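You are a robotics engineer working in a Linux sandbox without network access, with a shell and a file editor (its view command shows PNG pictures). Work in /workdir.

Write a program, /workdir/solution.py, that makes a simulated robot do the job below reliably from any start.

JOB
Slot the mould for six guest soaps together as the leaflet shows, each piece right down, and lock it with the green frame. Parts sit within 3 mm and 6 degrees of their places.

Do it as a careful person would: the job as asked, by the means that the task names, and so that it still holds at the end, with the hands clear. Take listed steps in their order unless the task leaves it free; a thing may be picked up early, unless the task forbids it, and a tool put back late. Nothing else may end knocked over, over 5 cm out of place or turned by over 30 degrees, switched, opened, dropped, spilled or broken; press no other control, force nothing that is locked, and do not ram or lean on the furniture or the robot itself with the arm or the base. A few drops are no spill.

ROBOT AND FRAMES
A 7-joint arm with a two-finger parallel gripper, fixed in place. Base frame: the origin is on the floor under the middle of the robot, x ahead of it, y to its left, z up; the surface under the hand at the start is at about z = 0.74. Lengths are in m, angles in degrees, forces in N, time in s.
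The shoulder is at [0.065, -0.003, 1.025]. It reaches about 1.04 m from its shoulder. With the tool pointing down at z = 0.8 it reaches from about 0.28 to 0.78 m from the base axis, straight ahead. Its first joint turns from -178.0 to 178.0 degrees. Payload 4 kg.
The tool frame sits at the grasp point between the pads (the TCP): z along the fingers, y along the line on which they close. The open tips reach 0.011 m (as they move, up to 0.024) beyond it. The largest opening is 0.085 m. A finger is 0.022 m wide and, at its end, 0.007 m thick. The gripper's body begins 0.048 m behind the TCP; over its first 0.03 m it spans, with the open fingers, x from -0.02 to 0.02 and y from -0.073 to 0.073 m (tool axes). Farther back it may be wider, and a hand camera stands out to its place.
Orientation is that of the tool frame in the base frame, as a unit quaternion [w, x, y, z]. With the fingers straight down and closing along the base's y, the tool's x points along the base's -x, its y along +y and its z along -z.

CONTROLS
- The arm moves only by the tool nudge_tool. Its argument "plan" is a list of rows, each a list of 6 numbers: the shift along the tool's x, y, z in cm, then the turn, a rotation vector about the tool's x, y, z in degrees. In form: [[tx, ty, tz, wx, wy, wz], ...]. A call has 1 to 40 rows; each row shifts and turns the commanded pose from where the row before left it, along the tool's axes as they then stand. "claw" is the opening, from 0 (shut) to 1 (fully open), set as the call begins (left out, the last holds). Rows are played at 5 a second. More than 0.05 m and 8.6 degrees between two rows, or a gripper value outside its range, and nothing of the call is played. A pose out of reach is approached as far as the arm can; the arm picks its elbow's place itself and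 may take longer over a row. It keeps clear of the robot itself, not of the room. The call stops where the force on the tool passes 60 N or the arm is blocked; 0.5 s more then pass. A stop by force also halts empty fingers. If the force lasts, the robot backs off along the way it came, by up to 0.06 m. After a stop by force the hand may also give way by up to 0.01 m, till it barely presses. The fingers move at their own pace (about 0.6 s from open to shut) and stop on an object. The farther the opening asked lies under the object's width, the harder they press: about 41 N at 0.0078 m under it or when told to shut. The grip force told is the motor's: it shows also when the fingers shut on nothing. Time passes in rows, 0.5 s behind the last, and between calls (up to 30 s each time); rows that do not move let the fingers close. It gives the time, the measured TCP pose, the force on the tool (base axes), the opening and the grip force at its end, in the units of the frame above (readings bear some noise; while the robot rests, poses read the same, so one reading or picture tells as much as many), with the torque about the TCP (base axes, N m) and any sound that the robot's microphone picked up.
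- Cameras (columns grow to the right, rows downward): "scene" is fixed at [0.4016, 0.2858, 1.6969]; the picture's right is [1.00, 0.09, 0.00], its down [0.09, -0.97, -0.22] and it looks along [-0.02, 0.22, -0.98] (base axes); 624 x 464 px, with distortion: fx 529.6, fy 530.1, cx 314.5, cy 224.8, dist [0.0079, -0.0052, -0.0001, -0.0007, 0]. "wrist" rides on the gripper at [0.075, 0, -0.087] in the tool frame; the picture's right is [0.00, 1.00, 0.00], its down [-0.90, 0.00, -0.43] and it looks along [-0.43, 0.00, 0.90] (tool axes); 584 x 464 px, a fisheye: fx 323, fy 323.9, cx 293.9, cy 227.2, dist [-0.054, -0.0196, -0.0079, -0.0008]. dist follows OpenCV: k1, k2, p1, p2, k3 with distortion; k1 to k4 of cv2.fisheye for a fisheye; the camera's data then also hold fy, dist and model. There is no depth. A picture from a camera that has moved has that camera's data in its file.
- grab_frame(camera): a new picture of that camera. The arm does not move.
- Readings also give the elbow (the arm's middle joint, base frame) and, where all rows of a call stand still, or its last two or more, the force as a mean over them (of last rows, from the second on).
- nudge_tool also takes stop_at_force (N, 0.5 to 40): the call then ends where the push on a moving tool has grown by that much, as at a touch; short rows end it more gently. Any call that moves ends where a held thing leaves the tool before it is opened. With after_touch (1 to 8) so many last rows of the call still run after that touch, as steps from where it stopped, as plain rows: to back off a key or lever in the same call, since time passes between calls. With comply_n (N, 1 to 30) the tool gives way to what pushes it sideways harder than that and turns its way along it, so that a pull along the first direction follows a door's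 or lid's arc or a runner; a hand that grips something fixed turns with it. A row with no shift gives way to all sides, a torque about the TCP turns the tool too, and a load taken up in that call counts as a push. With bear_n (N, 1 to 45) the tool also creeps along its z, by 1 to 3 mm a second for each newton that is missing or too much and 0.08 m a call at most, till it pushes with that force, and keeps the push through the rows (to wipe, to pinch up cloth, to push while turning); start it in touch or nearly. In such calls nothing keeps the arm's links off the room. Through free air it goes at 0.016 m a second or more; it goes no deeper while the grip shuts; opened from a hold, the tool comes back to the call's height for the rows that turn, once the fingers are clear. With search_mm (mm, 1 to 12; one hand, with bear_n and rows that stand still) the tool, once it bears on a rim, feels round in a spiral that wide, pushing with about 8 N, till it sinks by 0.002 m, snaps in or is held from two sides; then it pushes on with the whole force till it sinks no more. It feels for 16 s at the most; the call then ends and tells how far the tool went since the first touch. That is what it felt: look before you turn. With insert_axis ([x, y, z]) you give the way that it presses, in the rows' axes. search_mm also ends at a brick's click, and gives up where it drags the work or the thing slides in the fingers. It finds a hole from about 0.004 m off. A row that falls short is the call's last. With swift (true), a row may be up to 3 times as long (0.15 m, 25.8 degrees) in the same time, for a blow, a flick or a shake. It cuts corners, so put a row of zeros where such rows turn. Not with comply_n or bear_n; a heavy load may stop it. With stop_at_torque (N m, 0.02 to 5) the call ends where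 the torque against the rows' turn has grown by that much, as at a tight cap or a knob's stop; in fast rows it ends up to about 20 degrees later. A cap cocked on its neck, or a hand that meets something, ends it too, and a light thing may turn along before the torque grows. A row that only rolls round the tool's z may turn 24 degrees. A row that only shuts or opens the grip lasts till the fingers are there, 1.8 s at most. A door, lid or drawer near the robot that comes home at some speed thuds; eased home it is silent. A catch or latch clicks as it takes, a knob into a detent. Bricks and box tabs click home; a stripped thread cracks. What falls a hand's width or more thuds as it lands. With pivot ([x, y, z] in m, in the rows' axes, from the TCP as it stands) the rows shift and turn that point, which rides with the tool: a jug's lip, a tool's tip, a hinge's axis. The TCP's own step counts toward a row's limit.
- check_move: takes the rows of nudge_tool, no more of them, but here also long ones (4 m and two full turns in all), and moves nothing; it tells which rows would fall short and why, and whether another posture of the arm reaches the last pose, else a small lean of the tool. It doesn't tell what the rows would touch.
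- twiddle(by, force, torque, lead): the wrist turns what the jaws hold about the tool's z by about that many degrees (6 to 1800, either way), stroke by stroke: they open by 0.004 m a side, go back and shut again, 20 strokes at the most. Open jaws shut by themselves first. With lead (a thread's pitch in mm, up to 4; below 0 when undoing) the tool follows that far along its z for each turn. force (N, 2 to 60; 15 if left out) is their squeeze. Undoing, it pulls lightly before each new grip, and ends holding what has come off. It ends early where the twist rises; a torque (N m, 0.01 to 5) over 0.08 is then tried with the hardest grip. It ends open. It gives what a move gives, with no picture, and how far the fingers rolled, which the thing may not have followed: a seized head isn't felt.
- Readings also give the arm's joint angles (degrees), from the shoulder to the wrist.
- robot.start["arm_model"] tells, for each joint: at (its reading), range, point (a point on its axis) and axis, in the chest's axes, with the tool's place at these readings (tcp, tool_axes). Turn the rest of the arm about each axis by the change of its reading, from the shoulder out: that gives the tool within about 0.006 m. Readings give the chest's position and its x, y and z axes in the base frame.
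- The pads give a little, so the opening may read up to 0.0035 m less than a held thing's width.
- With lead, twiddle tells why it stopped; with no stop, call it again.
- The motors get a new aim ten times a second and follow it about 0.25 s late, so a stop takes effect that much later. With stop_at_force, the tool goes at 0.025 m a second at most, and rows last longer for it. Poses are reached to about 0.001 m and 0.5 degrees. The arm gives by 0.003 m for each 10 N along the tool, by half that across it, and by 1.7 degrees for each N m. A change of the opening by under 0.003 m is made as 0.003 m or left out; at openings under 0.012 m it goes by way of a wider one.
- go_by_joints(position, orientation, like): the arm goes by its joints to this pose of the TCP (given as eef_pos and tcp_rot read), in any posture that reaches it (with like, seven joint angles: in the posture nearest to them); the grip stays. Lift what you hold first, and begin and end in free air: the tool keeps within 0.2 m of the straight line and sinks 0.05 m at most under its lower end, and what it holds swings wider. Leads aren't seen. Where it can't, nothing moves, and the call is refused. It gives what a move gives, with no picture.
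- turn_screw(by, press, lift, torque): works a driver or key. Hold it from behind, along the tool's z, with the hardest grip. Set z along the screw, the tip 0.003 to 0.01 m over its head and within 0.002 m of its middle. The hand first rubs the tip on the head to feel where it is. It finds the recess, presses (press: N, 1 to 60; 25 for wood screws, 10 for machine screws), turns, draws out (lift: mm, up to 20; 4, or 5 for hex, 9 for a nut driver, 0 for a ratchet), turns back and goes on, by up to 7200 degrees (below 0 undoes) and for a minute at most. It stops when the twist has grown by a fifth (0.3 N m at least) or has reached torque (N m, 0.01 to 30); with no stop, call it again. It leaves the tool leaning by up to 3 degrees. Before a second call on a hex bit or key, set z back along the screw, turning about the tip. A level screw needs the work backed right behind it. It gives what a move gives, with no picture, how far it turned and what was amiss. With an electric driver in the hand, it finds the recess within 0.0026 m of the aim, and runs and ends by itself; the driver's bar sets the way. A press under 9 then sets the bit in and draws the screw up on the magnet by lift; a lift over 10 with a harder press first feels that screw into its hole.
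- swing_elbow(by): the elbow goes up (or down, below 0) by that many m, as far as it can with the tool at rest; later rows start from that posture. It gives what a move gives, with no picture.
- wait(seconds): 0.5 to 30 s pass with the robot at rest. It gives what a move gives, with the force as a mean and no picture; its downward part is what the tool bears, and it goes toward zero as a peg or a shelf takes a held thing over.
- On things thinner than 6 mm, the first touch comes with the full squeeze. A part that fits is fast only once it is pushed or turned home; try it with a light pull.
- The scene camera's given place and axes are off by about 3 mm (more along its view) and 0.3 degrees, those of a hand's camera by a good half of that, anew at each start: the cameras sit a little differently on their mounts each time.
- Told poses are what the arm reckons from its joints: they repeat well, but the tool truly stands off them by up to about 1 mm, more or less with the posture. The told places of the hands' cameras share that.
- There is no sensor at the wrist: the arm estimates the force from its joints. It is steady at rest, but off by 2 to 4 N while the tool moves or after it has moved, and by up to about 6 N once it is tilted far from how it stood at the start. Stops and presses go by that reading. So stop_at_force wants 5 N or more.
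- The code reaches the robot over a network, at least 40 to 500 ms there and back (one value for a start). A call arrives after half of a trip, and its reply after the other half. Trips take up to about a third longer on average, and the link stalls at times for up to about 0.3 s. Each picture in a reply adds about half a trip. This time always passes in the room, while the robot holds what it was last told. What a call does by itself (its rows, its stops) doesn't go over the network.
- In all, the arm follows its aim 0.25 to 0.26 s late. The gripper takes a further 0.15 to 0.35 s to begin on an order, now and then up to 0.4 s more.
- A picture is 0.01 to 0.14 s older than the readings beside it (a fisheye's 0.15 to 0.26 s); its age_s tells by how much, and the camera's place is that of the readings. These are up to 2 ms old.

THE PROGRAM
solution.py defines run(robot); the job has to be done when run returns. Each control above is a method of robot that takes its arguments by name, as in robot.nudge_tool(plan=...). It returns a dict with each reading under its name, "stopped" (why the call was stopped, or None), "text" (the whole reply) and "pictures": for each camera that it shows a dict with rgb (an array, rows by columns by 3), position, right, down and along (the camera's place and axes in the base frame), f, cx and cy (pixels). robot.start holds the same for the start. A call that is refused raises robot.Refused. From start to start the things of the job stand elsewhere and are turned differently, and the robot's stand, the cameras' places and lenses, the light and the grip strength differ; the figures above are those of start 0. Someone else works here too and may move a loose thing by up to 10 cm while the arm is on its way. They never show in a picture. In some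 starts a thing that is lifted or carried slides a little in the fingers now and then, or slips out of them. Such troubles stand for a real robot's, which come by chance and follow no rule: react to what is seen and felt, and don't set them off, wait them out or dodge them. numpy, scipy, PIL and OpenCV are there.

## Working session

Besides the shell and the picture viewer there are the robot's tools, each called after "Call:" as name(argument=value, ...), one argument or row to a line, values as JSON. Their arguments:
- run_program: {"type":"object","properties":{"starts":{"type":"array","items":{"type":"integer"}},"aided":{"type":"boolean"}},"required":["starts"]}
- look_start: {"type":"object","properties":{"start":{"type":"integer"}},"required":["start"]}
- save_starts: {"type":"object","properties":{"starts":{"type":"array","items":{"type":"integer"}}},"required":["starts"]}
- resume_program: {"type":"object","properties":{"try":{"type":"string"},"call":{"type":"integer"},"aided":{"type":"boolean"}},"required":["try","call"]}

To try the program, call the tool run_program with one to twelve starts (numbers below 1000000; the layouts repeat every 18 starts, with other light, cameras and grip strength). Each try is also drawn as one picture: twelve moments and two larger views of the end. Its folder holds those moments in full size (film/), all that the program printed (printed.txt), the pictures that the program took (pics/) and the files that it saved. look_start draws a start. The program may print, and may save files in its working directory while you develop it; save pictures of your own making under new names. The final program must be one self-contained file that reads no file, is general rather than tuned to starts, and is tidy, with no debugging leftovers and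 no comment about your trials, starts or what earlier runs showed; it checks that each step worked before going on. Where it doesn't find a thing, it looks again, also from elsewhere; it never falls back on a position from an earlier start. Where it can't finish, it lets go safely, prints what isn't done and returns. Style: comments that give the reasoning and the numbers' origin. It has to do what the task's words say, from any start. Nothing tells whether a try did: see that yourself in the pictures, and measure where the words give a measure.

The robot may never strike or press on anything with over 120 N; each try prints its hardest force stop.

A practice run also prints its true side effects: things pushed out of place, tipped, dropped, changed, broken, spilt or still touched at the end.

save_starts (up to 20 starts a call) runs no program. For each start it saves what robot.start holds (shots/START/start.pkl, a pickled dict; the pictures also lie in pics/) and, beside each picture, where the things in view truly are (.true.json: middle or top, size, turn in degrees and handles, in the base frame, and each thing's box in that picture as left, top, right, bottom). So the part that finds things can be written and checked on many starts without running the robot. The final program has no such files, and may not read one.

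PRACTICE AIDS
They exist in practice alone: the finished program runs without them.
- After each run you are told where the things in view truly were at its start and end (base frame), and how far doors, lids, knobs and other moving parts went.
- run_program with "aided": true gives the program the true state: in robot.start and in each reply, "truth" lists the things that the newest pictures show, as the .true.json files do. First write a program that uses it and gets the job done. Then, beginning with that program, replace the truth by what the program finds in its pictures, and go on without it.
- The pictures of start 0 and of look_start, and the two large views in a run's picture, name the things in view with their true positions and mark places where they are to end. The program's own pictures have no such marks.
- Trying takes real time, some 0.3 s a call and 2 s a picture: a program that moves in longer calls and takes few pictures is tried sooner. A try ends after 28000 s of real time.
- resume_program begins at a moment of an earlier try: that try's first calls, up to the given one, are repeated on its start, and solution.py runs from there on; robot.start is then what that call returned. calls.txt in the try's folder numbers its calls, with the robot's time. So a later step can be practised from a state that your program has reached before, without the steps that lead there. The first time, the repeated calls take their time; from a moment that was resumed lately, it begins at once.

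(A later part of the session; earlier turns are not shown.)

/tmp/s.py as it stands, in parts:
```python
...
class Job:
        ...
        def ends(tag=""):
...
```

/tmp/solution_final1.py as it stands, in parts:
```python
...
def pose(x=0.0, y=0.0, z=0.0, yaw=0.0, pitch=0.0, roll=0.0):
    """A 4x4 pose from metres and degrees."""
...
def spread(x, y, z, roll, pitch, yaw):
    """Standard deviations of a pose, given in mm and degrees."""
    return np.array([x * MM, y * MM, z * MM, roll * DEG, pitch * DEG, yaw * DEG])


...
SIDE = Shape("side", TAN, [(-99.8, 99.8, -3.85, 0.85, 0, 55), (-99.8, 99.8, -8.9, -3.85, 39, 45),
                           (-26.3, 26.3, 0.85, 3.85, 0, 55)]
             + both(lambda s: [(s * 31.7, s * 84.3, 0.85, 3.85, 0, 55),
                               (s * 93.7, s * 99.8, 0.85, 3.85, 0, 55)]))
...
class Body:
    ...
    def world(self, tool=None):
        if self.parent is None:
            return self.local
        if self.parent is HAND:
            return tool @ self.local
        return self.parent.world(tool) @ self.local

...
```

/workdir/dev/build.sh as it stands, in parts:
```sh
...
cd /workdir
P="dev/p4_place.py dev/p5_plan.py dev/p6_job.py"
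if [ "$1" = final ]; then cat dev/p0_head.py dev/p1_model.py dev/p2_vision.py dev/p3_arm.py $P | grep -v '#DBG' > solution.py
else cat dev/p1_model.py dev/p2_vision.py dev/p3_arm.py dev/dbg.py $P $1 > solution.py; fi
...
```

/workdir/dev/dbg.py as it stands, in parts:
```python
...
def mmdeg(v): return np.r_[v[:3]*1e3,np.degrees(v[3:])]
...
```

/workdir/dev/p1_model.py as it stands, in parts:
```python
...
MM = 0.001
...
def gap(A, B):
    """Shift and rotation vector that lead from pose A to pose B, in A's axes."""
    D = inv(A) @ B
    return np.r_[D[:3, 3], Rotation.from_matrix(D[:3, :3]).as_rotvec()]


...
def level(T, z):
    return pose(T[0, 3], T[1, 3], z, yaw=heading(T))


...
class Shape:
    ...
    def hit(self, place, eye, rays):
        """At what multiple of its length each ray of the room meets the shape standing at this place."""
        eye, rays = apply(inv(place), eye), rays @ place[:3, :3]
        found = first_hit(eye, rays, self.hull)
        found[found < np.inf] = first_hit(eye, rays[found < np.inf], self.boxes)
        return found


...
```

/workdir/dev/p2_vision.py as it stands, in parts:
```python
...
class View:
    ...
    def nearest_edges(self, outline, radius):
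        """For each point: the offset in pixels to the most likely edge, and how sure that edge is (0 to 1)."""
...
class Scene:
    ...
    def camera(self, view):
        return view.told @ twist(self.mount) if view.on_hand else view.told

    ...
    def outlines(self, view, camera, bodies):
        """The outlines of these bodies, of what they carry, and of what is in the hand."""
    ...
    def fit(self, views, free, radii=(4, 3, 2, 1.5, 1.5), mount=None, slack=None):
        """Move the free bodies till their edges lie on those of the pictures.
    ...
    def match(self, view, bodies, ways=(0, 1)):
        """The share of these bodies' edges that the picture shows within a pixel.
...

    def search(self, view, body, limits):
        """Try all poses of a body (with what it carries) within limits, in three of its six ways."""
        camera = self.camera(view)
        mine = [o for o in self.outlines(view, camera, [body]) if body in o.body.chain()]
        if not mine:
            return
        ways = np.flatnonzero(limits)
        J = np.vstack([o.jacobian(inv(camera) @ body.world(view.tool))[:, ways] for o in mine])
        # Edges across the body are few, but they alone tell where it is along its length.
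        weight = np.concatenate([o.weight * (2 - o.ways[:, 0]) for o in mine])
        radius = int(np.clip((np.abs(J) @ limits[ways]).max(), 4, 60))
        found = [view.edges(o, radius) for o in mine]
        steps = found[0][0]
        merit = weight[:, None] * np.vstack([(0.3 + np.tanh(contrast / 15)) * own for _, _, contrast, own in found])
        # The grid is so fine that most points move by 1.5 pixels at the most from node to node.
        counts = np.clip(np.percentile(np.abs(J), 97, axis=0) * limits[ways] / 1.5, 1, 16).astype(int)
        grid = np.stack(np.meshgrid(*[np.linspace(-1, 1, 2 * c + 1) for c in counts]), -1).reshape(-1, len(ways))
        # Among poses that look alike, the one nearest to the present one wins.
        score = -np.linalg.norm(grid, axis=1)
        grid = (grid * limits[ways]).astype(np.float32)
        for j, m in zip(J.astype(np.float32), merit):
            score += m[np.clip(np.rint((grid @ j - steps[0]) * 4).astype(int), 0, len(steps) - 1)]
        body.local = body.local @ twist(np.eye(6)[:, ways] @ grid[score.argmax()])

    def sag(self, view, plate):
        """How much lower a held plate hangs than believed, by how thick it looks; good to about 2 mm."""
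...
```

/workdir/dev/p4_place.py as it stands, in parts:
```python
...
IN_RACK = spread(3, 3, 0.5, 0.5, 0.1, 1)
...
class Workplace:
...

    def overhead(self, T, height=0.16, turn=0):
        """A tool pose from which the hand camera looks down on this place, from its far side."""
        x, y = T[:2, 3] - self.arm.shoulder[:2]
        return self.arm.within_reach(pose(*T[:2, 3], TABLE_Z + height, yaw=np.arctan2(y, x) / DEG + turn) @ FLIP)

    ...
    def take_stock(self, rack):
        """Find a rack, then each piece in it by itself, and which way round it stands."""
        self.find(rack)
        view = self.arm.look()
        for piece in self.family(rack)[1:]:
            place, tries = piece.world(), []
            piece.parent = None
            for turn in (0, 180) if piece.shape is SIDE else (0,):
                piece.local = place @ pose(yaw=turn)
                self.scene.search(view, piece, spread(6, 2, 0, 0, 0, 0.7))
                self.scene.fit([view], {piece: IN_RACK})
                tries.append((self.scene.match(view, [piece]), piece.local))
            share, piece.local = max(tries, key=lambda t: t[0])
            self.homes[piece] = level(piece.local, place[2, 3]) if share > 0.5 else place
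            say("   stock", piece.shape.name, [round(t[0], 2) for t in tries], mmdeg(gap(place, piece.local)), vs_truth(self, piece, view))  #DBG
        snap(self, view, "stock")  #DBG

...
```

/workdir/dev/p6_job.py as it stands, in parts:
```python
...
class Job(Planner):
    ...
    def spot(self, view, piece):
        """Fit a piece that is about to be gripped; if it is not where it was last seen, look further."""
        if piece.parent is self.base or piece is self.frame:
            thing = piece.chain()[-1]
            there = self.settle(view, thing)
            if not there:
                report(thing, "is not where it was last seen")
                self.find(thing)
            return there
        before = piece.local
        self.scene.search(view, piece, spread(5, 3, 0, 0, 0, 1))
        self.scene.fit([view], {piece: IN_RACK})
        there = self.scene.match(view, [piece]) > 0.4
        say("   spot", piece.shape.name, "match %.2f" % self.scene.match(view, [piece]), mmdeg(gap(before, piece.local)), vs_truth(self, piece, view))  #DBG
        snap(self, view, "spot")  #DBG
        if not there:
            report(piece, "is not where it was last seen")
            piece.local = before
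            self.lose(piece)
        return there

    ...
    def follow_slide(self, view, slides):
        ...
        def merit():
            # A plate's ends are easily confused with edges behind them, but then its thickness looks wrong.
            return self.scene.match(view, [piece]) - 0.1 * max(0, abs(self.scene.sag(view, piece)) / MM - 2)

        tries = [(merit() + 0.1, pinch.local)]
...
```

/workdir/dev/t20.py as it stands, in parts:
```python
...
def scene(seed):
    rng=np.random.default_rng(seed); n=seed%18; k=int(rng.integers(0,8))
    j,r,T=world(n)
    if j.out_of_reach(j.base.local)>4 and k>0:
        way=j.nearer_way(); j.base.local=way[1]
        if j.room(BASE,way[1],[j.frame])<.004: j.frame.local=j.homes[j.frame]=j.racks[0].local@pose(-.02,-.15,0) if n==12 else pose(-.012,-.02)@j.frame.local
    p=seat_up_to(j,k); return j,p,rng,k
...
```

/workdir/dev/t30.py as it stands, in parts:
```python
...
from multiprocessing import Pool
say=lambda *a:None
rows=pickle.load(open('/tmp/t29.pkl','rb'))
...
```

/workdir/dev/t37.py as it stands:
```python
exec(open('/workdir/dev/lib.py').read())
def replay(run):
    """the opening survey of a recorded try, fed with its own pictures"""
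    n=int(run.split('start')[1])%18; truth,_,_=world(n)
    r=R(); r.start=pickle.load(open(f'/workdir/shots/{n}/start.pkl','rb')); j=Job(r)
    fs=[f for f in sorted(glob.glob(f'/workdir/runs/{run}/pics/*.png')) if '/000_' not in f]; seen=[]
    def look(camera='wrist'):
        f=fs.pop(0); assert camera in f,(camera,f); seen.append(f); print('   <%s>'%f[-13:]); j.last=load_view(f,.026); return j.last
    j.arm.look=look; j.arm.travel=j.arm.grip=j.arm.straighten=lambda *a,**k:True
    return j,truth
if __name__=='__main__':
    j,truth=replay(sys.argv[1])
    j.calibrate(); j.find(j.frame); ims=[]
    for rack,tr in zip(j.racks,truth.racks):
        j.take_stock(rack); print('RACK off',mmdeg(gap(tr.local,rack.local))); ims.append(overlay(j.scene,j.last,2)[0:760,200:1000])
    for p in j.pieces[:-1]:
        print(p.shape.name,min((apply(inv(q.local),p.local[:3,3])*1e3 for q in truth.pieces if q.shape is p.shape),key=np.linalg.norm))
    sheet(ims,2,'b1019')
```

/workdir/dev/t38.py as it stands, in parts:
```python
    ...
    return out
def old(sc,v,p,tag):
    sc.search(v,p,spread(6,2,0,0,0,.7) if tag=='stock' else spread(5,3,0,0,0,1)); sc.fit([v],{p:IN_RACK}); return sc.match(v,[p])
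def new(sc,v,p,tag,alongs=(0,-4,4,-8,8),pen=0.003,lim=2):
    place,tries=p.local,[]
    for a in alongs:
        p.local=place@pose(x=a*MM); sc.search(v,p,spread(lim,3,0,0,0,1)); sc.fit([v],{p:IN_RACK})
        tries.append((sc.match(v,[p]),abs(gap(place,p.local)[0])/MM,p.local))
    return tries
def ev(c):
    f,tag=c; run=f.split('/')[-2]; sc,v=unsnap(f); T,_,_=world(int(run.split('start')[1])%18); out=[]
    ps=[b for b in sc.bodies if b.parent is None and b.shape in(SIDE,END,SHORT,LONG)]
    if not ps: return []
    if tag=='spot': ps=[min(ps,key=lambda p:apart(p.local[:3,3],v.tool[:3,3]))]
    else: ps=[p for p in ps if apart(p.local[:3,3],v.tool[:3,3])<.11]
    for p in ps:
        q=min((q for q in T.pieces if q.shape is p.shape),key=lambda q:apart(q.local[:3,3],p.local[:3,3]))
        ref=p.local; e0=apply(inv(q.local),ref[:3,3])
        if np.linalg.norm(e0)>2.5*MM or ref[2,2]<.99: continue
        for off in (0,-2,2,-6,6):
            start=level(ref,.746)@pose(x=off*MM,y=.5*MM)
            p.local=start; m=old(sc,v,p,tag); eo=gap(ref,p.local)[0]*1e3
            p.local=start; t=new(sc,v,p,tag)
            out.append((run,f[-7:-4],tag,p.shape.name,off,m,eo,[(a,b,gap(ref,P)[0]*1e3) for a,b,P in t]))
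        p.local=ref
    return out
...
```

View /workdir/pics/b1019.png

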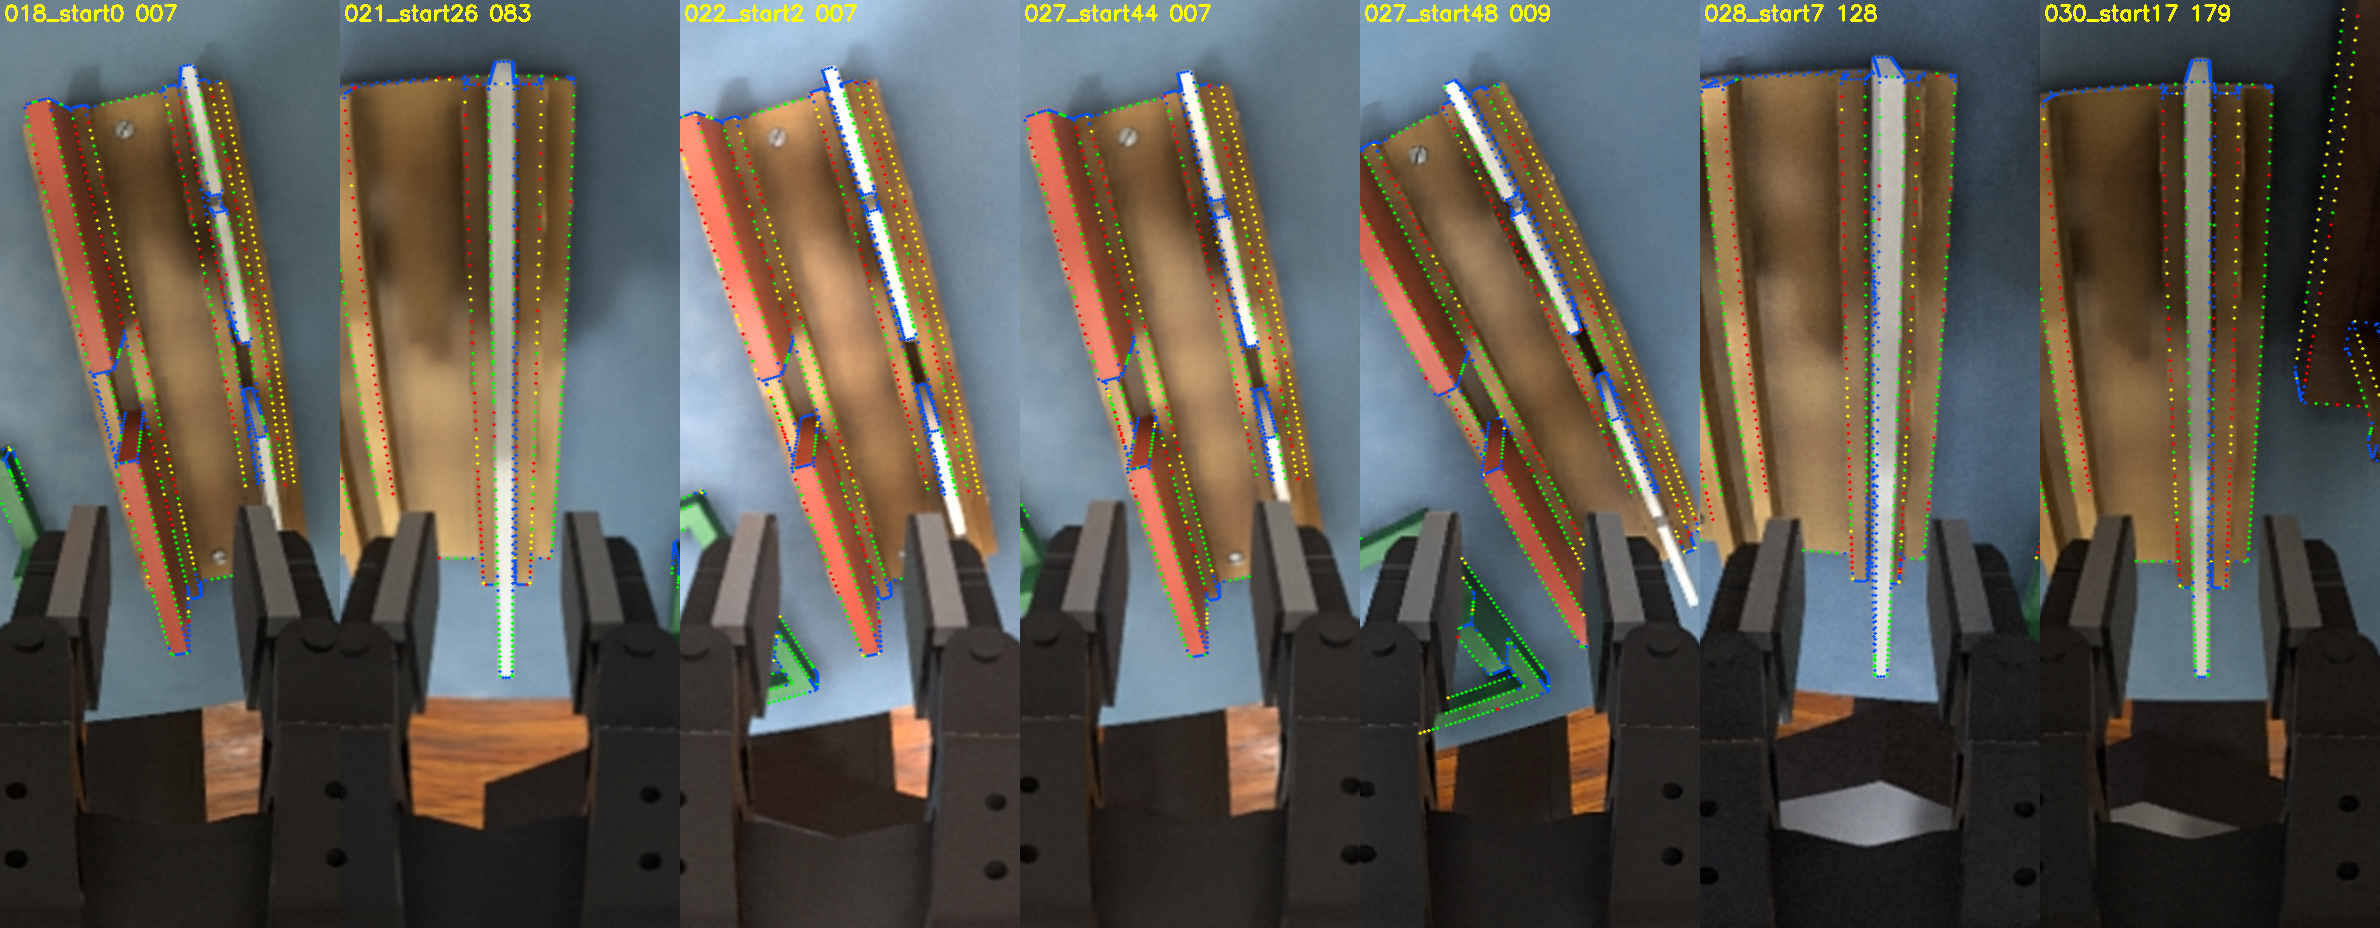

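```bash
cd /workdir; python3 - <<'EOF'
s=open('dev/t38.py').read()
s=s.replace("tries.append((sc.match(v,[p]),abs(gap(place,p.local)[0])/MM,p.local))","tries.append((sc.match(v,[p]),abs(gap(place,p.local)[0])/MM,p.local,ends(sc,v,p)))")
s=s.replace("[(a,b,gap(ref,P)[0]*1e3) for a,b,P in t]","[(a,b,gap(ref,P)[0]*1e3,e) for a,b,P,e in t]")
s=s.replace("start=level(ref,.746)@","start=(level(ref,.746) if tag=='stock' else ref)@")
s=s.replace("def old(","""def ends(sc,v,p):
    for o in sc.outlines(v,sc.camera(v),[p]):
        if o.body is p:
            offset,sure=v.nearest_edges(o,2); hit=(np.abs(offset)<1)*sure; y=o.ways[:,1]==1
            return [hit[m].sum()/max(m.sum(),1) for m in (y,y&~o.inner,o.ways[:,0]==0)]+[hit[y].sum()/(y.sum()+4)]
    return [0]*4
def old(""")
open('dev/t38.py','w').write(s)
EOF
cd /tmp/scratch; timeout 570 python3 /workdir/dev/t38.py
cat > /workdir/dev/t39.py <<'EOF'
import pickle,numpy as np
from collections import Counter
R=pickle.load(open('/tmp/t38.pkl','rb'))
print('old',Counter((r[2],r[3],abs(r[4])>3) for r in R if abs(r[6])>1.5))
for k in range(4):
  for w in (0,.3,.6,1):
    for pen in (.003,.01):
        bad=[r for r in R if abs(max(r[7],key=lambda t:t[0]+w*t[3][k]-pen*t[1])[2])>1.5]
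        print(k,w,pen,len(bad),dict(Counter((r[2],r[3][:5],abs(r[4])>3) for r in bad)))
EOF
python3 /workdir/dev/t39.py
```

```text
174
1350
old Counter({('spot', 'short divider', True): 62, ('stock', 'short divider', True): 23, ('spot', 'long divider', True): 21, ('spot', 'long divider', False): 10, ('stock', 'short divider', False): 6, ('spot', 'side', True): 1})
0 0 0.003 10 {('stock', 'short', True): 3, ('spot', 'long ', False): 4, ('spot', 'long ', True): 2, ('stock', 'short', False): 1}
0 0 0.01 17 {('stock', 'short', True): 11, ('spot', 'long ', False): 2, ('spot', 'long ', True): 2, ('stock', 'short', False): 1, ('stock', 'end', True): 1}
0 0.3 0.003 2 {('stock', 'short', False): 1, ('stock', 'short', True): 1}
0 0.3 0.01 1 {('stock', 'short', True): 1}
0 0.6 0.003 2 {('stock', 'short', False): 1, ('stock', 'short', True): 1}
0 0.6 0.01 2 {('stock', 'short', False): 1, ('stock', 'short', True): 1}
0 1 0.003 2 {('stock', 'short', False): 1, ('stock', 'short', True): 1}
0 1 0.01 2 {('stock', 'short', False): 1, ('stock', 'short', True): 1}
1 0 0.003 10 {('stock', 'short', True): 3, ('spot', 'long ', False): 4, ('spot', 'long ', True): 2, ('stock', 'short', False): 1}
1 0 0.01 17 {('stock', 'short', True): 11, ('spot', 'long ', False): 2, ('spot', 'long ', True): 2, ('stock', 'short', False): 1, ('stock', 'end', True): 1}
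1 0.3 0.003 12 {('stock', 'end', False): 5, ('stock', 'end', True): 4, ('stock', 'short', False): 1, ('spot', 'long ', False): 1, ('stock', 'short', True): 1}
1 0.3 0.01 17 {('stock', 'end', False): 4, ('stock', 'end', True): 5, ('stock', 'short', False): 1, ('stock', 'short', True): 6, ('spot', 'long ', False): 1}
1 0.6 0.003 16 {('stock', 'end', False): 7, ('stock', 'end', True): 5, ('stock', 'short', False): 1, ('spot', 'long ', False): 1, ('stock', 'short', True): 2}
1 0.6 0.01 21 {('stock', 'end', False): 7, ('stock', 'end', True): 5, ('stock', 'short', False): 1, ('stock', 'short', True): 7, ('spot', 'long ', False): 1}
1 1 0.003 21 {('stock', 'end', False): 9, ('stock', 'end', True): 5, ('stock', 'short', True): 4, ('stock', 'short', False): 2, ('spot', 'long ', False): 1}
1 1 0.01 23 {('stock', 'end', False): 7, ('stock', 'end', True): 5, ('stock', 'short', True): 9, ('stock', 'short', False): 1, ('spot', 'long ', False): 1}
2 0 0.003 10 {('stock', 'short', True): 3, ('spot', 'long ', False): 4, ('spot', 'long ', True): 2, ('stock', 'short', False): 1}
2 0 0.01 17 {('stock', 'short', True): 11, ('spot', 'long ', False): 2, ('spot', 'long ', True): 2, ('stock', 'short', False): 1, ('stock', 'end', True): 1}
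2 0.3 0.003 7 {('stock', 'short', False): 2, ('stock', 'short', True): 5}
2 0.3 0.01 11 {('stock', 'short', True): 9, ('stock', 'short', False): 2}
2 0.6 0.003 19 {('stock', 'short', False): 13, ('stock', 'short', True): 6}
2 0.6 0.01 15 {('stock', 'short', True): 9, ('stock', 'short', False): 6}
2 1 0.003 24 {('stock', 'short', False): 16, ('stock', 'short', True): 8}
2 1 0.01 24 {('stock', 'short', True): 10, ('stock', 'short', False): 14}
3 0 0.003 10 {('stock', 'short', True): 3, ('spot', 'long ', False): 4, ('spot', 'long ', True): 2, ('stock', 'short', False): 1}
3 0 0.01 17 {('stock', 'short', True): 11, ('spot', 'long ', False): 2, ('spot', 'long ', True): 2, ('stock', 'short', False): 1, ('stock', 'end', True): 1}
3 0.3 0.003 1 {('stock', 'short', True): 1}
3 0.3 0.01 1 {('stock', 'short', True): 1}
3 0.6 0.003 2 {('stock', 'short', False): 1, ('stock', 'short', True): 1}
3 0.6 0.01 1 {('stock', 'short', True): 1}
3 1 0.003 2 {('stock', 'short', False): 1, ('stock', 'short', True): 1}
3 1 0.01 2 {('stock', 'short', False): 1, ('stock', 'short', True): 1}
```

```bash
cd /workdir; rm -rf dev_old35; cp -r dev dev_old35; cp solution.py dev_old35/solution_final1.py; python3 - <<'EOF'
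def sub(path, old, new):
    s = open(path).read()
    assert s.count(old) == 1, (path, old, s.count(old))
    open(path, "w").write(s.replace(old, new))
sub("dev/p2_vision.py", '''    def search(self, view, body, limits):
''', '''    def ends(self, view, plate):
        """The share of the edges across a plate that the picture shows; a few chance hits count for little.
        They alone tell where it is along its length, but are so short that match hardly heeds them."""
        hits = [np.zeros(4)]
        for o in self.outlines(view, self.camera(view), [plate]):
            offset, sure = view.nearest_edges(o, 2)
            hits.append(((np.abs(offset) < 1) * sure)[o.ways[:, 1] == 1])
        return np.concatenate(hits).mean()

    def search(self, view, body, limits):
''')
sub("dev/p4_place.py", '''    def overhead(self, T, height=0.16, turn=0):
''', '''    def align(self, view, piece, places):
        """Fit a piece that stands in its rack within 1 cm of one of these places; tells how well it matches."""
        tries = []
        # The rack's end is easily taken for the piece's own, so the fit begins at several points along it.
        for place, along in product(places, (0, -4, 4, -8, 8)):
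            piece.local = place @ pose(x=along * MM)
            self.scene.search(view, piece, spread(2, 3, 0, 0, 0, 1))
            self.scene.fit([view], {piece: IN_RACK})
            # Among fits that are about as good, the nearest wins.
            merit = self.scene.match(view, [piece]) + 0.5 * self.scene.ends(view, piece)
            tries.append((merit - 0.01 * abs(gap(place, piece.local)[0]) / MM, piece.local))
        piece.local = max(tries, key=lambda t: t[0])[1]
        return self.scene.match(view, [piece])

    def overhead(self, T, height=0.16, turn=0):
''')
sub("dev/p4_place.py", '''            place, tries = piece.world(), []
            piece.parent = None
            for turn in (0, 180) if piece.shape is SIDE else (0,):
                piece.local = place @ pose(yaw=turn)
                self.scene.search(view, piece, spread(6, 2, 0, 0, 0, 0.7))
                self.scene.fit([view], {piece: IN_RACK})
                tries.append((self.scene.match(view, [piece]), piece.local))
            share, piece.local = max(tries, key=lambda t: t[0])
''', '''            place, piece.parent = piece.world(), None
            share = self.align(view, piece, [place, place @ pose(yaw=180)] if piece.shape is SIDE else [place])
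''')
sub("dev/p4_place.py", "[round(t[0], 2) for t in tries], mmdeg(gap(place", "round(share, 2), mmdeg(gap(place")
sub("dev/p6_job.py", '''        self.scene.search(view, piece, spread(5, 3, 0, 0, 0, 1))
        self.scene.fit([view], {piece: IN_RACK})
        there = self.scene.match(view, [piece]) > 0.4
''', '''        there = self.align(view, piece, [before]) > 0.4
''')
EOF
cd /tmp/scratch; for r in 035_start1019 035_start1020 035_start1024 035_start1025; do echo == $r; python3 /workdir/dev/t37.py $r | sed 's/\[snap [0-9]*\]//g' | grep -E 'stock|^(side|end|long|short)|Error' | cut -c1-120; done; ls -la /tmp/t29.pkl; time python3 /workdir/dev/t30.py
```

```text
== 035_start1019
   stock side 0.95 [ 0.01 -0.43  0.12 -0.4   0.   -0.  ] 
   stock side 0.95 [ 0.07 -0.11  0.1  -0.18  0.    0.08] 
   stock long divider 0.93 [-0.08  0.01  0.26 -0.06 -0.02 -0.03] 
   stock end 0.86 [-0.07 -0.07 -0.04 -0.06 -0.    0.02] 
   stock end 0.97 [ 0.01  0.21  0.15  0.28 -0.01  0.08] 
   stock short divider 0.95 [ 0.04 -0.14  0.   -0.06  0.   -0.27] 
   stock short divider 1.0 [ 0.03 -0.14  0.01 -0.2   0.   -0.06] 
side [-0.85 -0.06 -0.12]
side [-0.91  0.26 -0.02]
long divider [-0.82  0.38 -0.09]
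end [-0.74 -0.05 -0.04]
end [-0.65  1.49  0.23]
short divider [-0.15 -0.12  0.  ]
short divider [-0.16  1.14  0.09]
== 035_start1020
   stock side 0.94 [-0.02 -0.03  0.05  0.08 -0.    0.02] 
   stock side 0.96 [-0.06 -0.37  0.04 -0.39  0.   -0.04] 
   stock long divider 0.9 [-0.14  0.15  0.03 -0.07 -0.    0.05] 
   stock end 0.9 [-0.07  0.01  0.23 -0.1  -0.01  0.02] 
   stock end 0.99 [-0.18  0.17  0.12  0.24 -0.   -0.03] 
   stock short divider 0.99 [ 0.32  0.05 -0.01  0.07 -0.   -0.17] 
   stock short divider 1.0 [-0.03  0.03 -0.01 -0.09  0.   -0.03] 
side [ 0.1   1.15 -0.18]
side [0.03 0.81 0.03]
long divider [ 0.01  1.33 -0.42]
end [ 0.45  0.29 -0.17]
end [ 0.34 -0.3  -0.4 ]
short divider [ 0.55  0.34 -0.42]
short divider [ 0.2  -0.44 -0.54]
== 035_start1024
   stock side 0.94 [-0.11 -0.19  0.03 -0.16  0.01  0.  ] 
   stock side 0.96 [ 0.12 -0.22  0.1  -0.2   0.   -0.  ] 
   stock long divider 0.99 [-0.3   0.    0.36 -0.04 -0.02  0.02] 
   stock end 0.91 [-0.2  -0.24 -0.05 -0.11 -0.    0.04] 
   stock end 0.99 [-0.01  0.09  0.14  0.24  0.01 -0.01] 
   stock short divider 0.96 [-0.53 -0.12 -0.02  0.15 -0.   -0.39] 
   stock short divider 0.94 [ 0.03 -0.08 -0.02 -0.06  0.    0.03] 
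side [-0.66 -0.96 -0.06]
side [-0.61 -0.99  0.28]
long divider [-0.67 -0.76  0.01]
end [-1.11 -1.19 -0.12]
end [-0.91  0.49  0.08]
short divider [-0.92 -1.07  0.03]
short divider [-0.36  0.32  0.04]
== 035_start1025
   stock side 0.92 [-0.19 -0.5   0.16 -0.46 -0.01  0.02] 
   stock side 0.96 [-0.04 -0.1   0.08 -0.1   0.    0.02] 
   stock long divider 0.92 [-0.24 -0.12  0.22 -0.21 -0.02  0.01] 
   stock end 0.81 [ 0.09 -0.2   0.02 -0.13  0.   -0.12] 
   stock end 0.99 [-0.02  0.51  0.39  0.6  -0.   -0.05] 
   stock short divider 0.99 [-0.33 -0.1  -0.   -0.06 -0.   -0.32] 
   stock short divider 1.0 [-0.11 -0.04  0.02 -0.2  -0.   -0.02] 
side [-1.55 -1.45 -0.09]
side [-1.42 -1.04 -0.09]
long divider [-1.58 -1.06 -0.13]
end [-1.27 -0.68 -0.34]
end [-1.38 -0.15 -0.03]
short divider [-1.77 -0.57 -0.32]
short divider [-1.54 -0.7  -0.36]
-rw-r--r-- 1 agent agent 52823 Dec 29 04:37 /tmp/t29.pkl
The end has slid by 3 mm in the fingers.
The end has slid by 12 mm in the fingers.
The end has slid by 3 mm in the fingers.
The end has slid by 3 mm in the fingers.
The short divider has slid by 4 mm in the fingers.
The short divider has slid by 7 mm in the fingers.
The short divider has slid by 4 mm in the fingers.
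The short divider has slid by 11 mm in the fingers.
The long divider has slid by 4 mm in the fingers.
The long divider has slid by 9 mm in the fingers.
The long divider has slid by 4 mm in the fingers.
The long divider has slid by 13 mm in the fingers.
The end has slid by 4 mm in the fingers.
The end has slid by 6 mm in the fingers.
The end has slid by 4 mm in the fingers.
The end has slid by 11 mm in the fingers.
The short divider has slid by 4 mm in the fingers.
The short divider has slid by 7 mm in the fingers.
The short divider has slid by 4 mm in the fingers.
The short divider has slid by 11 mm in the fingers.
The long divider has slid by 4 mm in the fingers.
The long divider has slid by 7 mm in the fingers.
The long divider has slid by 4 mm in the fingers.
The long divider has slid by 4 mm in the fingers.
The end has slid by 3 mm in the fingers.
The end has slid by 13 mm in the fingers.
The end has slid by 4 mm in the fingers.
The end has slid by 9 mm in the fingers.
The short divider has slid by 4 mm in the fingers.
The short divider has slid by 9 mm in the fingers.
The short divider has slid by 3 mm in the fingers.
The short divider has slid by 13 mm in the fingers.
The end has slid by 3 mm in the fingers.
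The end has slid by 3 mm in the fingers.
The end has slid by 4 mm in the fingers.
The end has slid by 11 mm in the fingers.
The short divider has slid by 4 mm in the fingers.
The short divider has slid by 5 mm in the fingers.
The short divider has slid by 4 mm in the fingers.
The short divider has slid by 11 mm in the fingers.
The long divider has slid by 4 mm in the fingers.
The long divider has slid by 8 mm in the fingers.
The long divider has slid by 4 mm in the fingers.
The long divider has slid by 10 mm in the fingers.
The end has slid by 4 mm in the fingers.
The end has slid by 9 mm in the fingers.
The end has slid by 4 mm in the fingers.
The end has slid by 5 mm in the fingers.
The short divider has slid by 4 mm in the fingers.
The short divider has slid by 5 mm in the fingers.
The short divider has slid by 4 mm in the fingers.
The short divider has slid by 11 mm in the fingers.
The long divider has slid by 4 mm in the fingers.
The long divider has slid by 7 mm in the fingers.
The long divider has slid by 6 mm in the fingers.
The long divider has slid by 9 mm in the fingers.
The long divider has slid by 4 mm in the fingers.
The long divider has slid by 8 mm in the fingers.
The long divider has slid by 5 mm in the fingers.
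The long divider has slid by 9 mm in the fingers.
The long divider has slid by 6 mm in the fingers.
The long divider has slid by 10 mm in the fingers.
The end has slid by 3 mm in the fingers.
The end has slid by 10 mm in the fingers.
The short divider has slid by 4 mm in the fingers.
The short divider has slid by 4 mm in the fingers.
The short divider has slid by 4 mm in the fingers.
The short divider has slid by 4 mm in the fingers.
The end has slid by 4 mm in the fingers.
The end has slid by 4 mm in the fingers.
The end has slid by 4 mm in the fingers.
The end has slid by 4 mm in the fingers.
The short divider has slid by 4 mm in the fingers.
The short divider has slid by 5 mm in the fingers.
The short divider has slid by 4 mm in the fingers.
The short divider has slid by 8 mm in the fingers.
The short divider has slid by 4 mm in the fingers.
The short divider has slid by 5 mm in the fingers.
The end has slid by 4 mm in the fingers.
The end has slid by 12 mm in the fingers.
The end has slid by 3 mm in the fingers.
The end has slid by 3 mm in the fingers.
The short divider has slid by 4 mm in the fingers.
The short divider has slid by 13 mm in the fingers.
The short divider has slid by 4 mm in the fingers.
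The short divider has slid by 10 mm in the fingers.
The short divider has slid by 4 mm in the fingers.
The short divider has slid by 5 mm in the fingers.
The side has slid by 4 mm in the fingers.
The side has slid by 10 mm in the fingers.
The side has slid by 4 mm in the fingers.
The side has slid by 13 mm in the fingers.
The side has slid by 3 mm in the fingers.
The side has slid by 6 mm in the fingers.
The side has slid by 4 mm in the fingers.
The side has slid by 7 mm in the fingers.
The side has slid by 4 mm in the fingers.
The side has slid by 9 mm in the fingers.
The end has slid by 4 mm in the fingers.
The end has slid by 4 mm in the fingers.
The end has slid by 4 mm in the fingers.
The end has slid by 10 mm in the fingers.
The short divider has slid by 6 mm in the fingers.
The short divider has slid by 4 mm in the fingers.
The short divider has slid by 8 mm in the fingers.
The short divider has slid by 4 mm in the fingers.
The short divider has slid by 11 mm in the fingers.
The short divider has slid by 12 mm in the fingers.
The long divider has slid by 4 mm in the fingers.
The long divider has slid by 5 mm in the fingers.
The side has slid by 4 mm in the fingers.
The side has slid by 9 mm in the fingers.
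The end has slid by 3 mm in the fingers.
The end has slid by 10 mm in the fingers.
The short divider has slid by 4 mm in the fingers.
The short divider has slid by 11 mm in the fingers.
The short divider has slid by 4 mm in the fingers.
The short divider has slid by 7 mm in the fingers.
The side has slid by 3 mm in the fingers.
The side has slid by 7 mm in the fingers.
The end has slid by 4 mm in the fingers.
The end has slid by 12 mm in the fingers.
The end has slid by 4 mm in the fingers.
The end has slid by 8 mm in the fingers.
The short divider has slid by 4 mm in the fingers.
The short divider has slid by 10 mm in the fingers.
The short divider has slid by 4 mm in the fingers.
The short divider has slid by 9 mm in the fingers.
The long divider has slid by 9 mm in the fingers.
The long divider has slid by 9 mm in the fingers.
The long divider has slid by 12 mm in the fingers.
The long divider has slid by 9 mm in the fingers.
The long divider has slid by 11 mm in the fingers.
The long divider has slid by 9 mm in the fingers.
The long divider has slid by 11 mm in the fingers.
The long divider has slid by 9 mm in the fingers.
The long divider has slid by 11 mm in the fingers.
The long divider has slid by 9 mm in the fingers.
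The long divider has slid by 3 mm in the fingers.
The long divider has slid by 7 mm in the fingers.
The long divider has slid by 7 mm in the fingers.
The long divider has slid by 9 mm in the fingers.
The long divider has slid by 4 mm in the fingers.
The long divider has slid by 9 mm in the fingers.
The long divider has slid by 9 mm in the fingers.
The long divider has slid by 9 mm in the fingers.
The long divider has slid by 9 mm in the fingers.
The long divider has slid by 6 mm in the fingers.
The long divider has slid by 12 mm in the fingers.
The long divider has slid by 9 mm in the fingers.
The long divider has slid by 11 mm in the fingers.
The long divider has slid by 7 mm in the fingers.
The long divider has slid by 3 mm in the fingers.
The long divider has slid by 9 mm in the fingers.
The long divider has slid by 9 mm in the fingers.
The long divider has slid by 6 mm in the fingers.
The long divider has slid by 12 mm in the fingers.
The long divider has slid by 5 mm in the fingers.
The long divider has slid by 9 mm in the fingers.
The long divider has slid by 6 mm in the fingers.
The end has slid by 4 mm in the fingers.
The end has slid by 3 mm in the fingers.
The end has slid by 3 mm in the fingers.
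The end has slid by 12 mm in the fingers.
The short divider has slid by 4 mm in the fingers.
The short divider has slid by 13 mm in the fingers.
The short divider has slid by 4 mm in the fingers.
The short divider has slid by 10 mm in the fingers.
The end has slid by 3 mm in the fingers.
The end has slid by 12 mm in the fingers.
The end has slid by 3 mm in the fingers.
The end has slid by 3 mm in the fingers.
The short divider has slid by 4 mm in the fingers.
The short divider has slid by 13 mm in the fingers.
The short divider has slid by 4 mm in the fingers.
The short divider has slid by 10 mm in the fingers.
The short divider has slid by 4 mm in the fingers.
The short divider has slid by 13 mm in the fingers.
The short divider has slid by 4 mm in the fingers.
The short divider has slid by 8 mm in the fingers.
The end has slid by 3 mm in the fingers.
The end has slid by 3 mm in the fingers.
The end has slid by 4 mm in the fingers.
The end has slid by 11 mm in the fingers.
The end has slid by 4 mm in the fingers.
The end has slid by 3 mm in the fingers.
The end has slid by 3 mm in the fingers.
The end has slid by 10 mm in the fingers.
The short divider has slid by 4 mm in the fingers.
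The short divider has slid by 7 mm in the fingers.
The short divider has slid by 4 mm in the fingers.
The short divider has slid by 12 mm in the fingers.
The long divider has slid by 7 mm in the fingers.
The long divider has slid by 6 mm in the fingers.
The long divider has slid by 7 mm in the fingers.
The end has slid by 3 mm in the fingers.
The end has slid by 9 mm in the fingers.
The end has slid by 10 mm in the fingers.
The short divider has slid by 4 mm in the fingers.
The short divider has slid by 10 mm in the fingers.
The short divider has slid by 5 mm in the fingers.
The short divider has slid by 6 mm in the fingers.
The end has slid by 3 mm in the fingers.
The end has slid by 9 mm in the fingers.
The end has slid by 4 mm in the fingers.
The end has slid by 3 mm in the fingers.
The short divider has slid by 4 mm in the fingers.
The short divider has slid by 4 mm in the fingers.
The short divider has slid by 4 mm in the fingers.
The short divider has slid by 4 mm in the fingers.
The long divider has slid by 5 mm in the fingers.
The long divider has slid by 8 mm in the fingers.
The long divider has slid by 12 mm in the fingers.
The long divider has slid by 3 mm in the fingers.
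The long divider has slid by 4 mm in the fingers.
The long divider has slid by 15 mm in the fingers.
The end has slid by 3 mm in the fingers.
The end has slid by 9 mm in the fingers.
The end has slid by 6 mm in the fingers.
The end has slid by 9 mm in the fingers.
The end has slid by 6 mm in the fingers.
The end has slid by 5 mm in the fingers.
The short divider has slid by 3 mm in the fingers.
The short divider has slid by 6 mm in the fingers.
The short divider has slid by 6 mm in the fingers.
The short divider has slid by 12 mm in the fingers.
The end has slid by 4 mm in the fingers.
The end has slid by 5 mm in the fingers.
The end has slid by 4 mm in the fingers.
The end has slid by 12 mm in the fingers.
The short divider has slid by 4 mm in the fingers.
The short divider has slid by 7 mm in the fingers.
The long divider has slid by 3 mm in the fingers.
The long divider has slid by 9 mm in the fingers.
The long divider has slid by 4 mm in the fingers.
The long divider has slid by 6 mm in the fingers.
The end has slid by 4 mm in the fingers.
The end has slid by 6 mm in the fingers.
The end has slid by 4 mm in the fingers.
The end has slid by 11 mm in the fingers.
The short divider has slid by 4 mm in the fingers.
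The short divider has slid by 6 mm in the fingers.
The long divider has slid by 4 mm in the fingers.
The long divider has slid by 11 mm in the fingers.
The long divider has slid by 3 mm in the fingers.
The long divider has slid by 11 mm in the fingers.
The side has slid by 3 mm in the fingers.
The side has slid by 8 mm in the fingers.
The end has slid by 3 mm in the fingers.
The end has slid by 8 mm in the fingers.
The end has slid by 3 mm in the fingers.
The end has slid by 11 mm in the fingers.
The short divider has slid by 4 mm in the fingers.
The short divider has slid by 12 mm in the fingers.
The short divider has slid by 3 mm in the fingers.
The short divider has slid by 12 mm in the fingers.
The long divider has slid by 4 mm in the fingers.
The long divider has slid by 6 mm in the fingers.
The side has slid by 4 mm in the fingers.
The side has slid by 10 mm in the fingers.
The end has slid by 4 mm in the fingers.
The end has slid by 7 mm in the fingers.
The end has slid by 4 mm in the fingers.
The end has slid by 10 mm in the fingers.
The end has slid by 3 mm in the fingers.
The end has slid by 6 mm in the fingers.
The short divider has slid by 4 mm in the fingers.
The short divider has slid by 8 mm in the fingers.
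The short divider has slid by 4 mm in the fingers.
The short divider has slid by 9 mm in the fingers.
The side has slid by 4 mm in the fingers.
The side has slid by 12 mm in the fingers.
The end has slid by 5 mm in the fingers.
The end has slid by 8 mm in the fingers.
The end has slid by 4 mm in the fingers.
The end has slid by 8 mm in the fingers.
The short divider has slid by 7 mm in the fingers.
The short divider has slid by 7 mm in the fingers.
The short divider has slid by 5 mm in the fingers.
The short divider has slid by 11 mm in the fingers.
The long divider has slid by 9 mm in the fingers.
The long divider has slid by 6 mm in the fingers.
The long divider has slid by 9 mm in the fingers.
The long divider has slid by 9 mm in the fingers.
The long divider has slid by 9 mm in the fingers.
The long divider has slid by 12 mm in the fingers.
The long divider has slid by 9 mm in the fingers.
The long divider has slid by 9 mm in the fingers.
The long divider has slid by 7 mm in the fingers.
The long divider has slid by 12 mm in the fingers.
The long divider has slid by 9 mm in the fingers.
The long divider has slid by 7 mm in the fingers.
The long divider has slid by 9 mm in the fingers.
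The long divider has slid by 3 mm in the fingers.
The long divider has slid by 8 mm in the fingers.
The long divider has slid by 7 mm in the fingers.
The long divider has slid by 9 mm in the fingers.
The long divider has slid by 8 mm in the fingers.
The long divider has slid by 7 mm in the fingers.
The long divider has slid by 7 mm in the fingers.
The long divider has slid by 8 mm in the fingers.
The long divider has slid by 10 mm in the fingers.
side           slid=0 n= 27  >2mm   1  >3.5mm   0  rms 0.82 x rms 0.41  k=0 bad 0
side           slid=1 n=  3  >2mm   0  >3.5mm   0  rms 0.57 x rms 0.23  k=0 bad 0
end            slid=0 n=120  >2mm  14  >3.5mm   3  rms 1.32 x rms 0.35  k=0 bad 0
end            slid=1 n= 18  >2mm   1  >3.5mm   0  rms 0.88 x rms 0.26  k=0 bad 0
short divider  slid=0 n=132  >2mm   1  >3.5mm   0  rms 0.46 x rms 0.17  k=0 bad 0
short divider  slid=1 n= 12  >2mm   3  >3.5mm   2  rms 2.69 x rms 1.14  k=0 bad 0
long divider   slid=0 n= 72  >2mm  17  >3.5mm  14  rms 3.40 x rms 0.74  k=0 bad 2
long divider   slid=1 n= 87  >2mm  12  >3.5mm   7  rms 2.10 x rms 0.50  k=0 bad 0
Counter({('018_start12', 'long divider'): 12, ('030_start17', 'long divider'): 7, ('018_start0', 'long divider'): 2, ('030_start17', 'short divider'): 2, ('017_start4', 'end'): 1, ('018_start12', 'end'): 1, ('028_start7', 'end'): 1})
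real	0m39.168s
user	1m12.963s
sys	0m2.532s
```

```bash
cd /workdir; cp dev/p6_job.py /tmp/p6_before.py; sed -i 's/^say=lambda \*a:None/say=report=lambda *a:None/' dev/t30.py
python3 - <<'EOF'
s=open('dev/p6_job.py').read()
old="            return self.scene.match(view, [piece]) - 0.1 * max(0, abs(self.scene.sag(view, piece)) / MM - 2)\n"
assert old in s
s=s.replace(old,"            return self.scene.match(view, [piece]) + float(os.environ.get('WE',0)) * self.scene.ends(view, piece) - 0.1 * max(0, abs(self.scene.sag(view, piece)) / MM - 2)\n")
open('dev/p6_job.py','w').write(s)
EOF
cd /tmp/scratch; for w in 0.25 0.5 1; do echo "== $w"; WE=$w python3 /workdir/dev/t30.py | tail -9 | cut -c1-220; done; cp /tmp/p6_before.py /workdir/dev/p6_job.py
```

```text
== 0.25
side           slid=0 n= 27  >2mm   1  >3.5mm   0  rms 0.75 x rms 0.40  k=0 bad 0
side           slid=1 n=  3  >2mm   0  >3.5mm   0  rms 0.57 x rms 0.23  k=0 bad 0
end            slid=0 n=120  >2mm  12  >3.5mm   1  rms 1.13 x rms 0.34  k=0 bad 0
end            slid=1 n= 18  >2mm   1  >3.5mm   0  rms 0.87 x rms 0.26  k=0 bad 0
short divider  slid=0 n=132  >2mm   1  >3.5mm   0  rms 0.45 x rms 0.17  k=0 bad 0
short divider  slid=1 n= 12  >2mm   3  >3.5mm   2  rms 2.69 x rms 1.14  k=0 bad 0
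long divider   slid=0 n= 72  >2mm  17  >3.5mm  14  rms 3.40 x rms 0.76  k=0 bad 2
long divider   slid=1 n= 87  >2mm  13  >3.5mm   7  rms 2.12 x rms 0.50  k=0 bad 0
Counter({('018_start12', 'long divider'): 12, ('030_start17', 'long divider'): 7, ('018_start0', 'long divider'): 2, ('030_start17', 'short divider'): 2, ('028_start7', 'end'): 1})
== 0.5
side           slid=0 n= 27  >2mm   1  >3.5mm   0  rms 0.75 x rms 0.40  k=0 bad 0
side           slid=1 n=  3  >2mm   0  >3.5mm   0  rms 0.57 x rms 0.23  k=0 bad 0
end            slid=0 n=120  >2mm  12  >3.5mm   1  rms 1.11 x rms 0.33  k=0 bad 0
end            slid=1 n= 18  >2mm   1  >3.5mm   0  rms 0.82 x rms 0.25  k=0 bad 0
short divider  slid=0 n=132  >2mm   1  >3.5mm   0  rms 0.45 x rms 0.17  k=0 bad 0
short divider  slid=1 n= 12  >2mm   3  >3.5mm   2  rms 2.69 x rms 1.14  k=0 bad 0
long divider   slid=0 n= 72  >2mm  18  >3.5mm  15  rms 3.46 x rms 0.81  k=0 bad 2
long divider   slid=1 n= 87  >2mm  15  >3.5mm   8  rms 2.28 x rms 0.57  k=0 bad 1
Counter({('018_start12', 'long divider'): 13, ('030_start17', 'long divider'): 8, ('018_start0', 'long divider'): 2, ('030_start17', 'short divider'): 2, ('028_start7', 'end'): 1})
== 1
side           slid=0 n= 27  >2mm   1  >3.5mm   0  rms 0.68 x rms 0.39  k=0 bad 0
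side           slid=1 n=  3  >2mm   0  >3.5mm   0  rms 0.44 x rms 0.16  k=0 bad 0
end            slid=0 n=120  >2mm   9  >3.5mm   1  rms 1.01 x rms 0.31  k=0 bad 0
end            slid=1 n= 18  >2mm   1  >3.5mm   0  rms 0.82 x rms 0.25  k=0 bad 0
short divider  slid=0 n=132  >2mm   0  >3.5mm   0  rms 0.40 x rms 0.17  k=0 bad 0
short divider  slid=1 n= 12  >2mm   3  >3.5mm   2  rms 2.98 x rms 1.32  k=0 bad 0
long divider   slid=0 n= 72  >2mm  19  >3.5mm  16  rms 3.79 x rms 0.89  k=0 bad 3
long divider   slid=1 n= 87  >2mm  22  >3.5mm   8  rms 2.42 x rms 0.57  k=0 bad 1
Counter({('018_start12', 'long divider'): 14, ('030_start17', 'long divider'): 8, ('018_start0', 'long divider'): 2, ('030_start17', 'short divider'): 2, ('028_start7', 'end'): 1})
```

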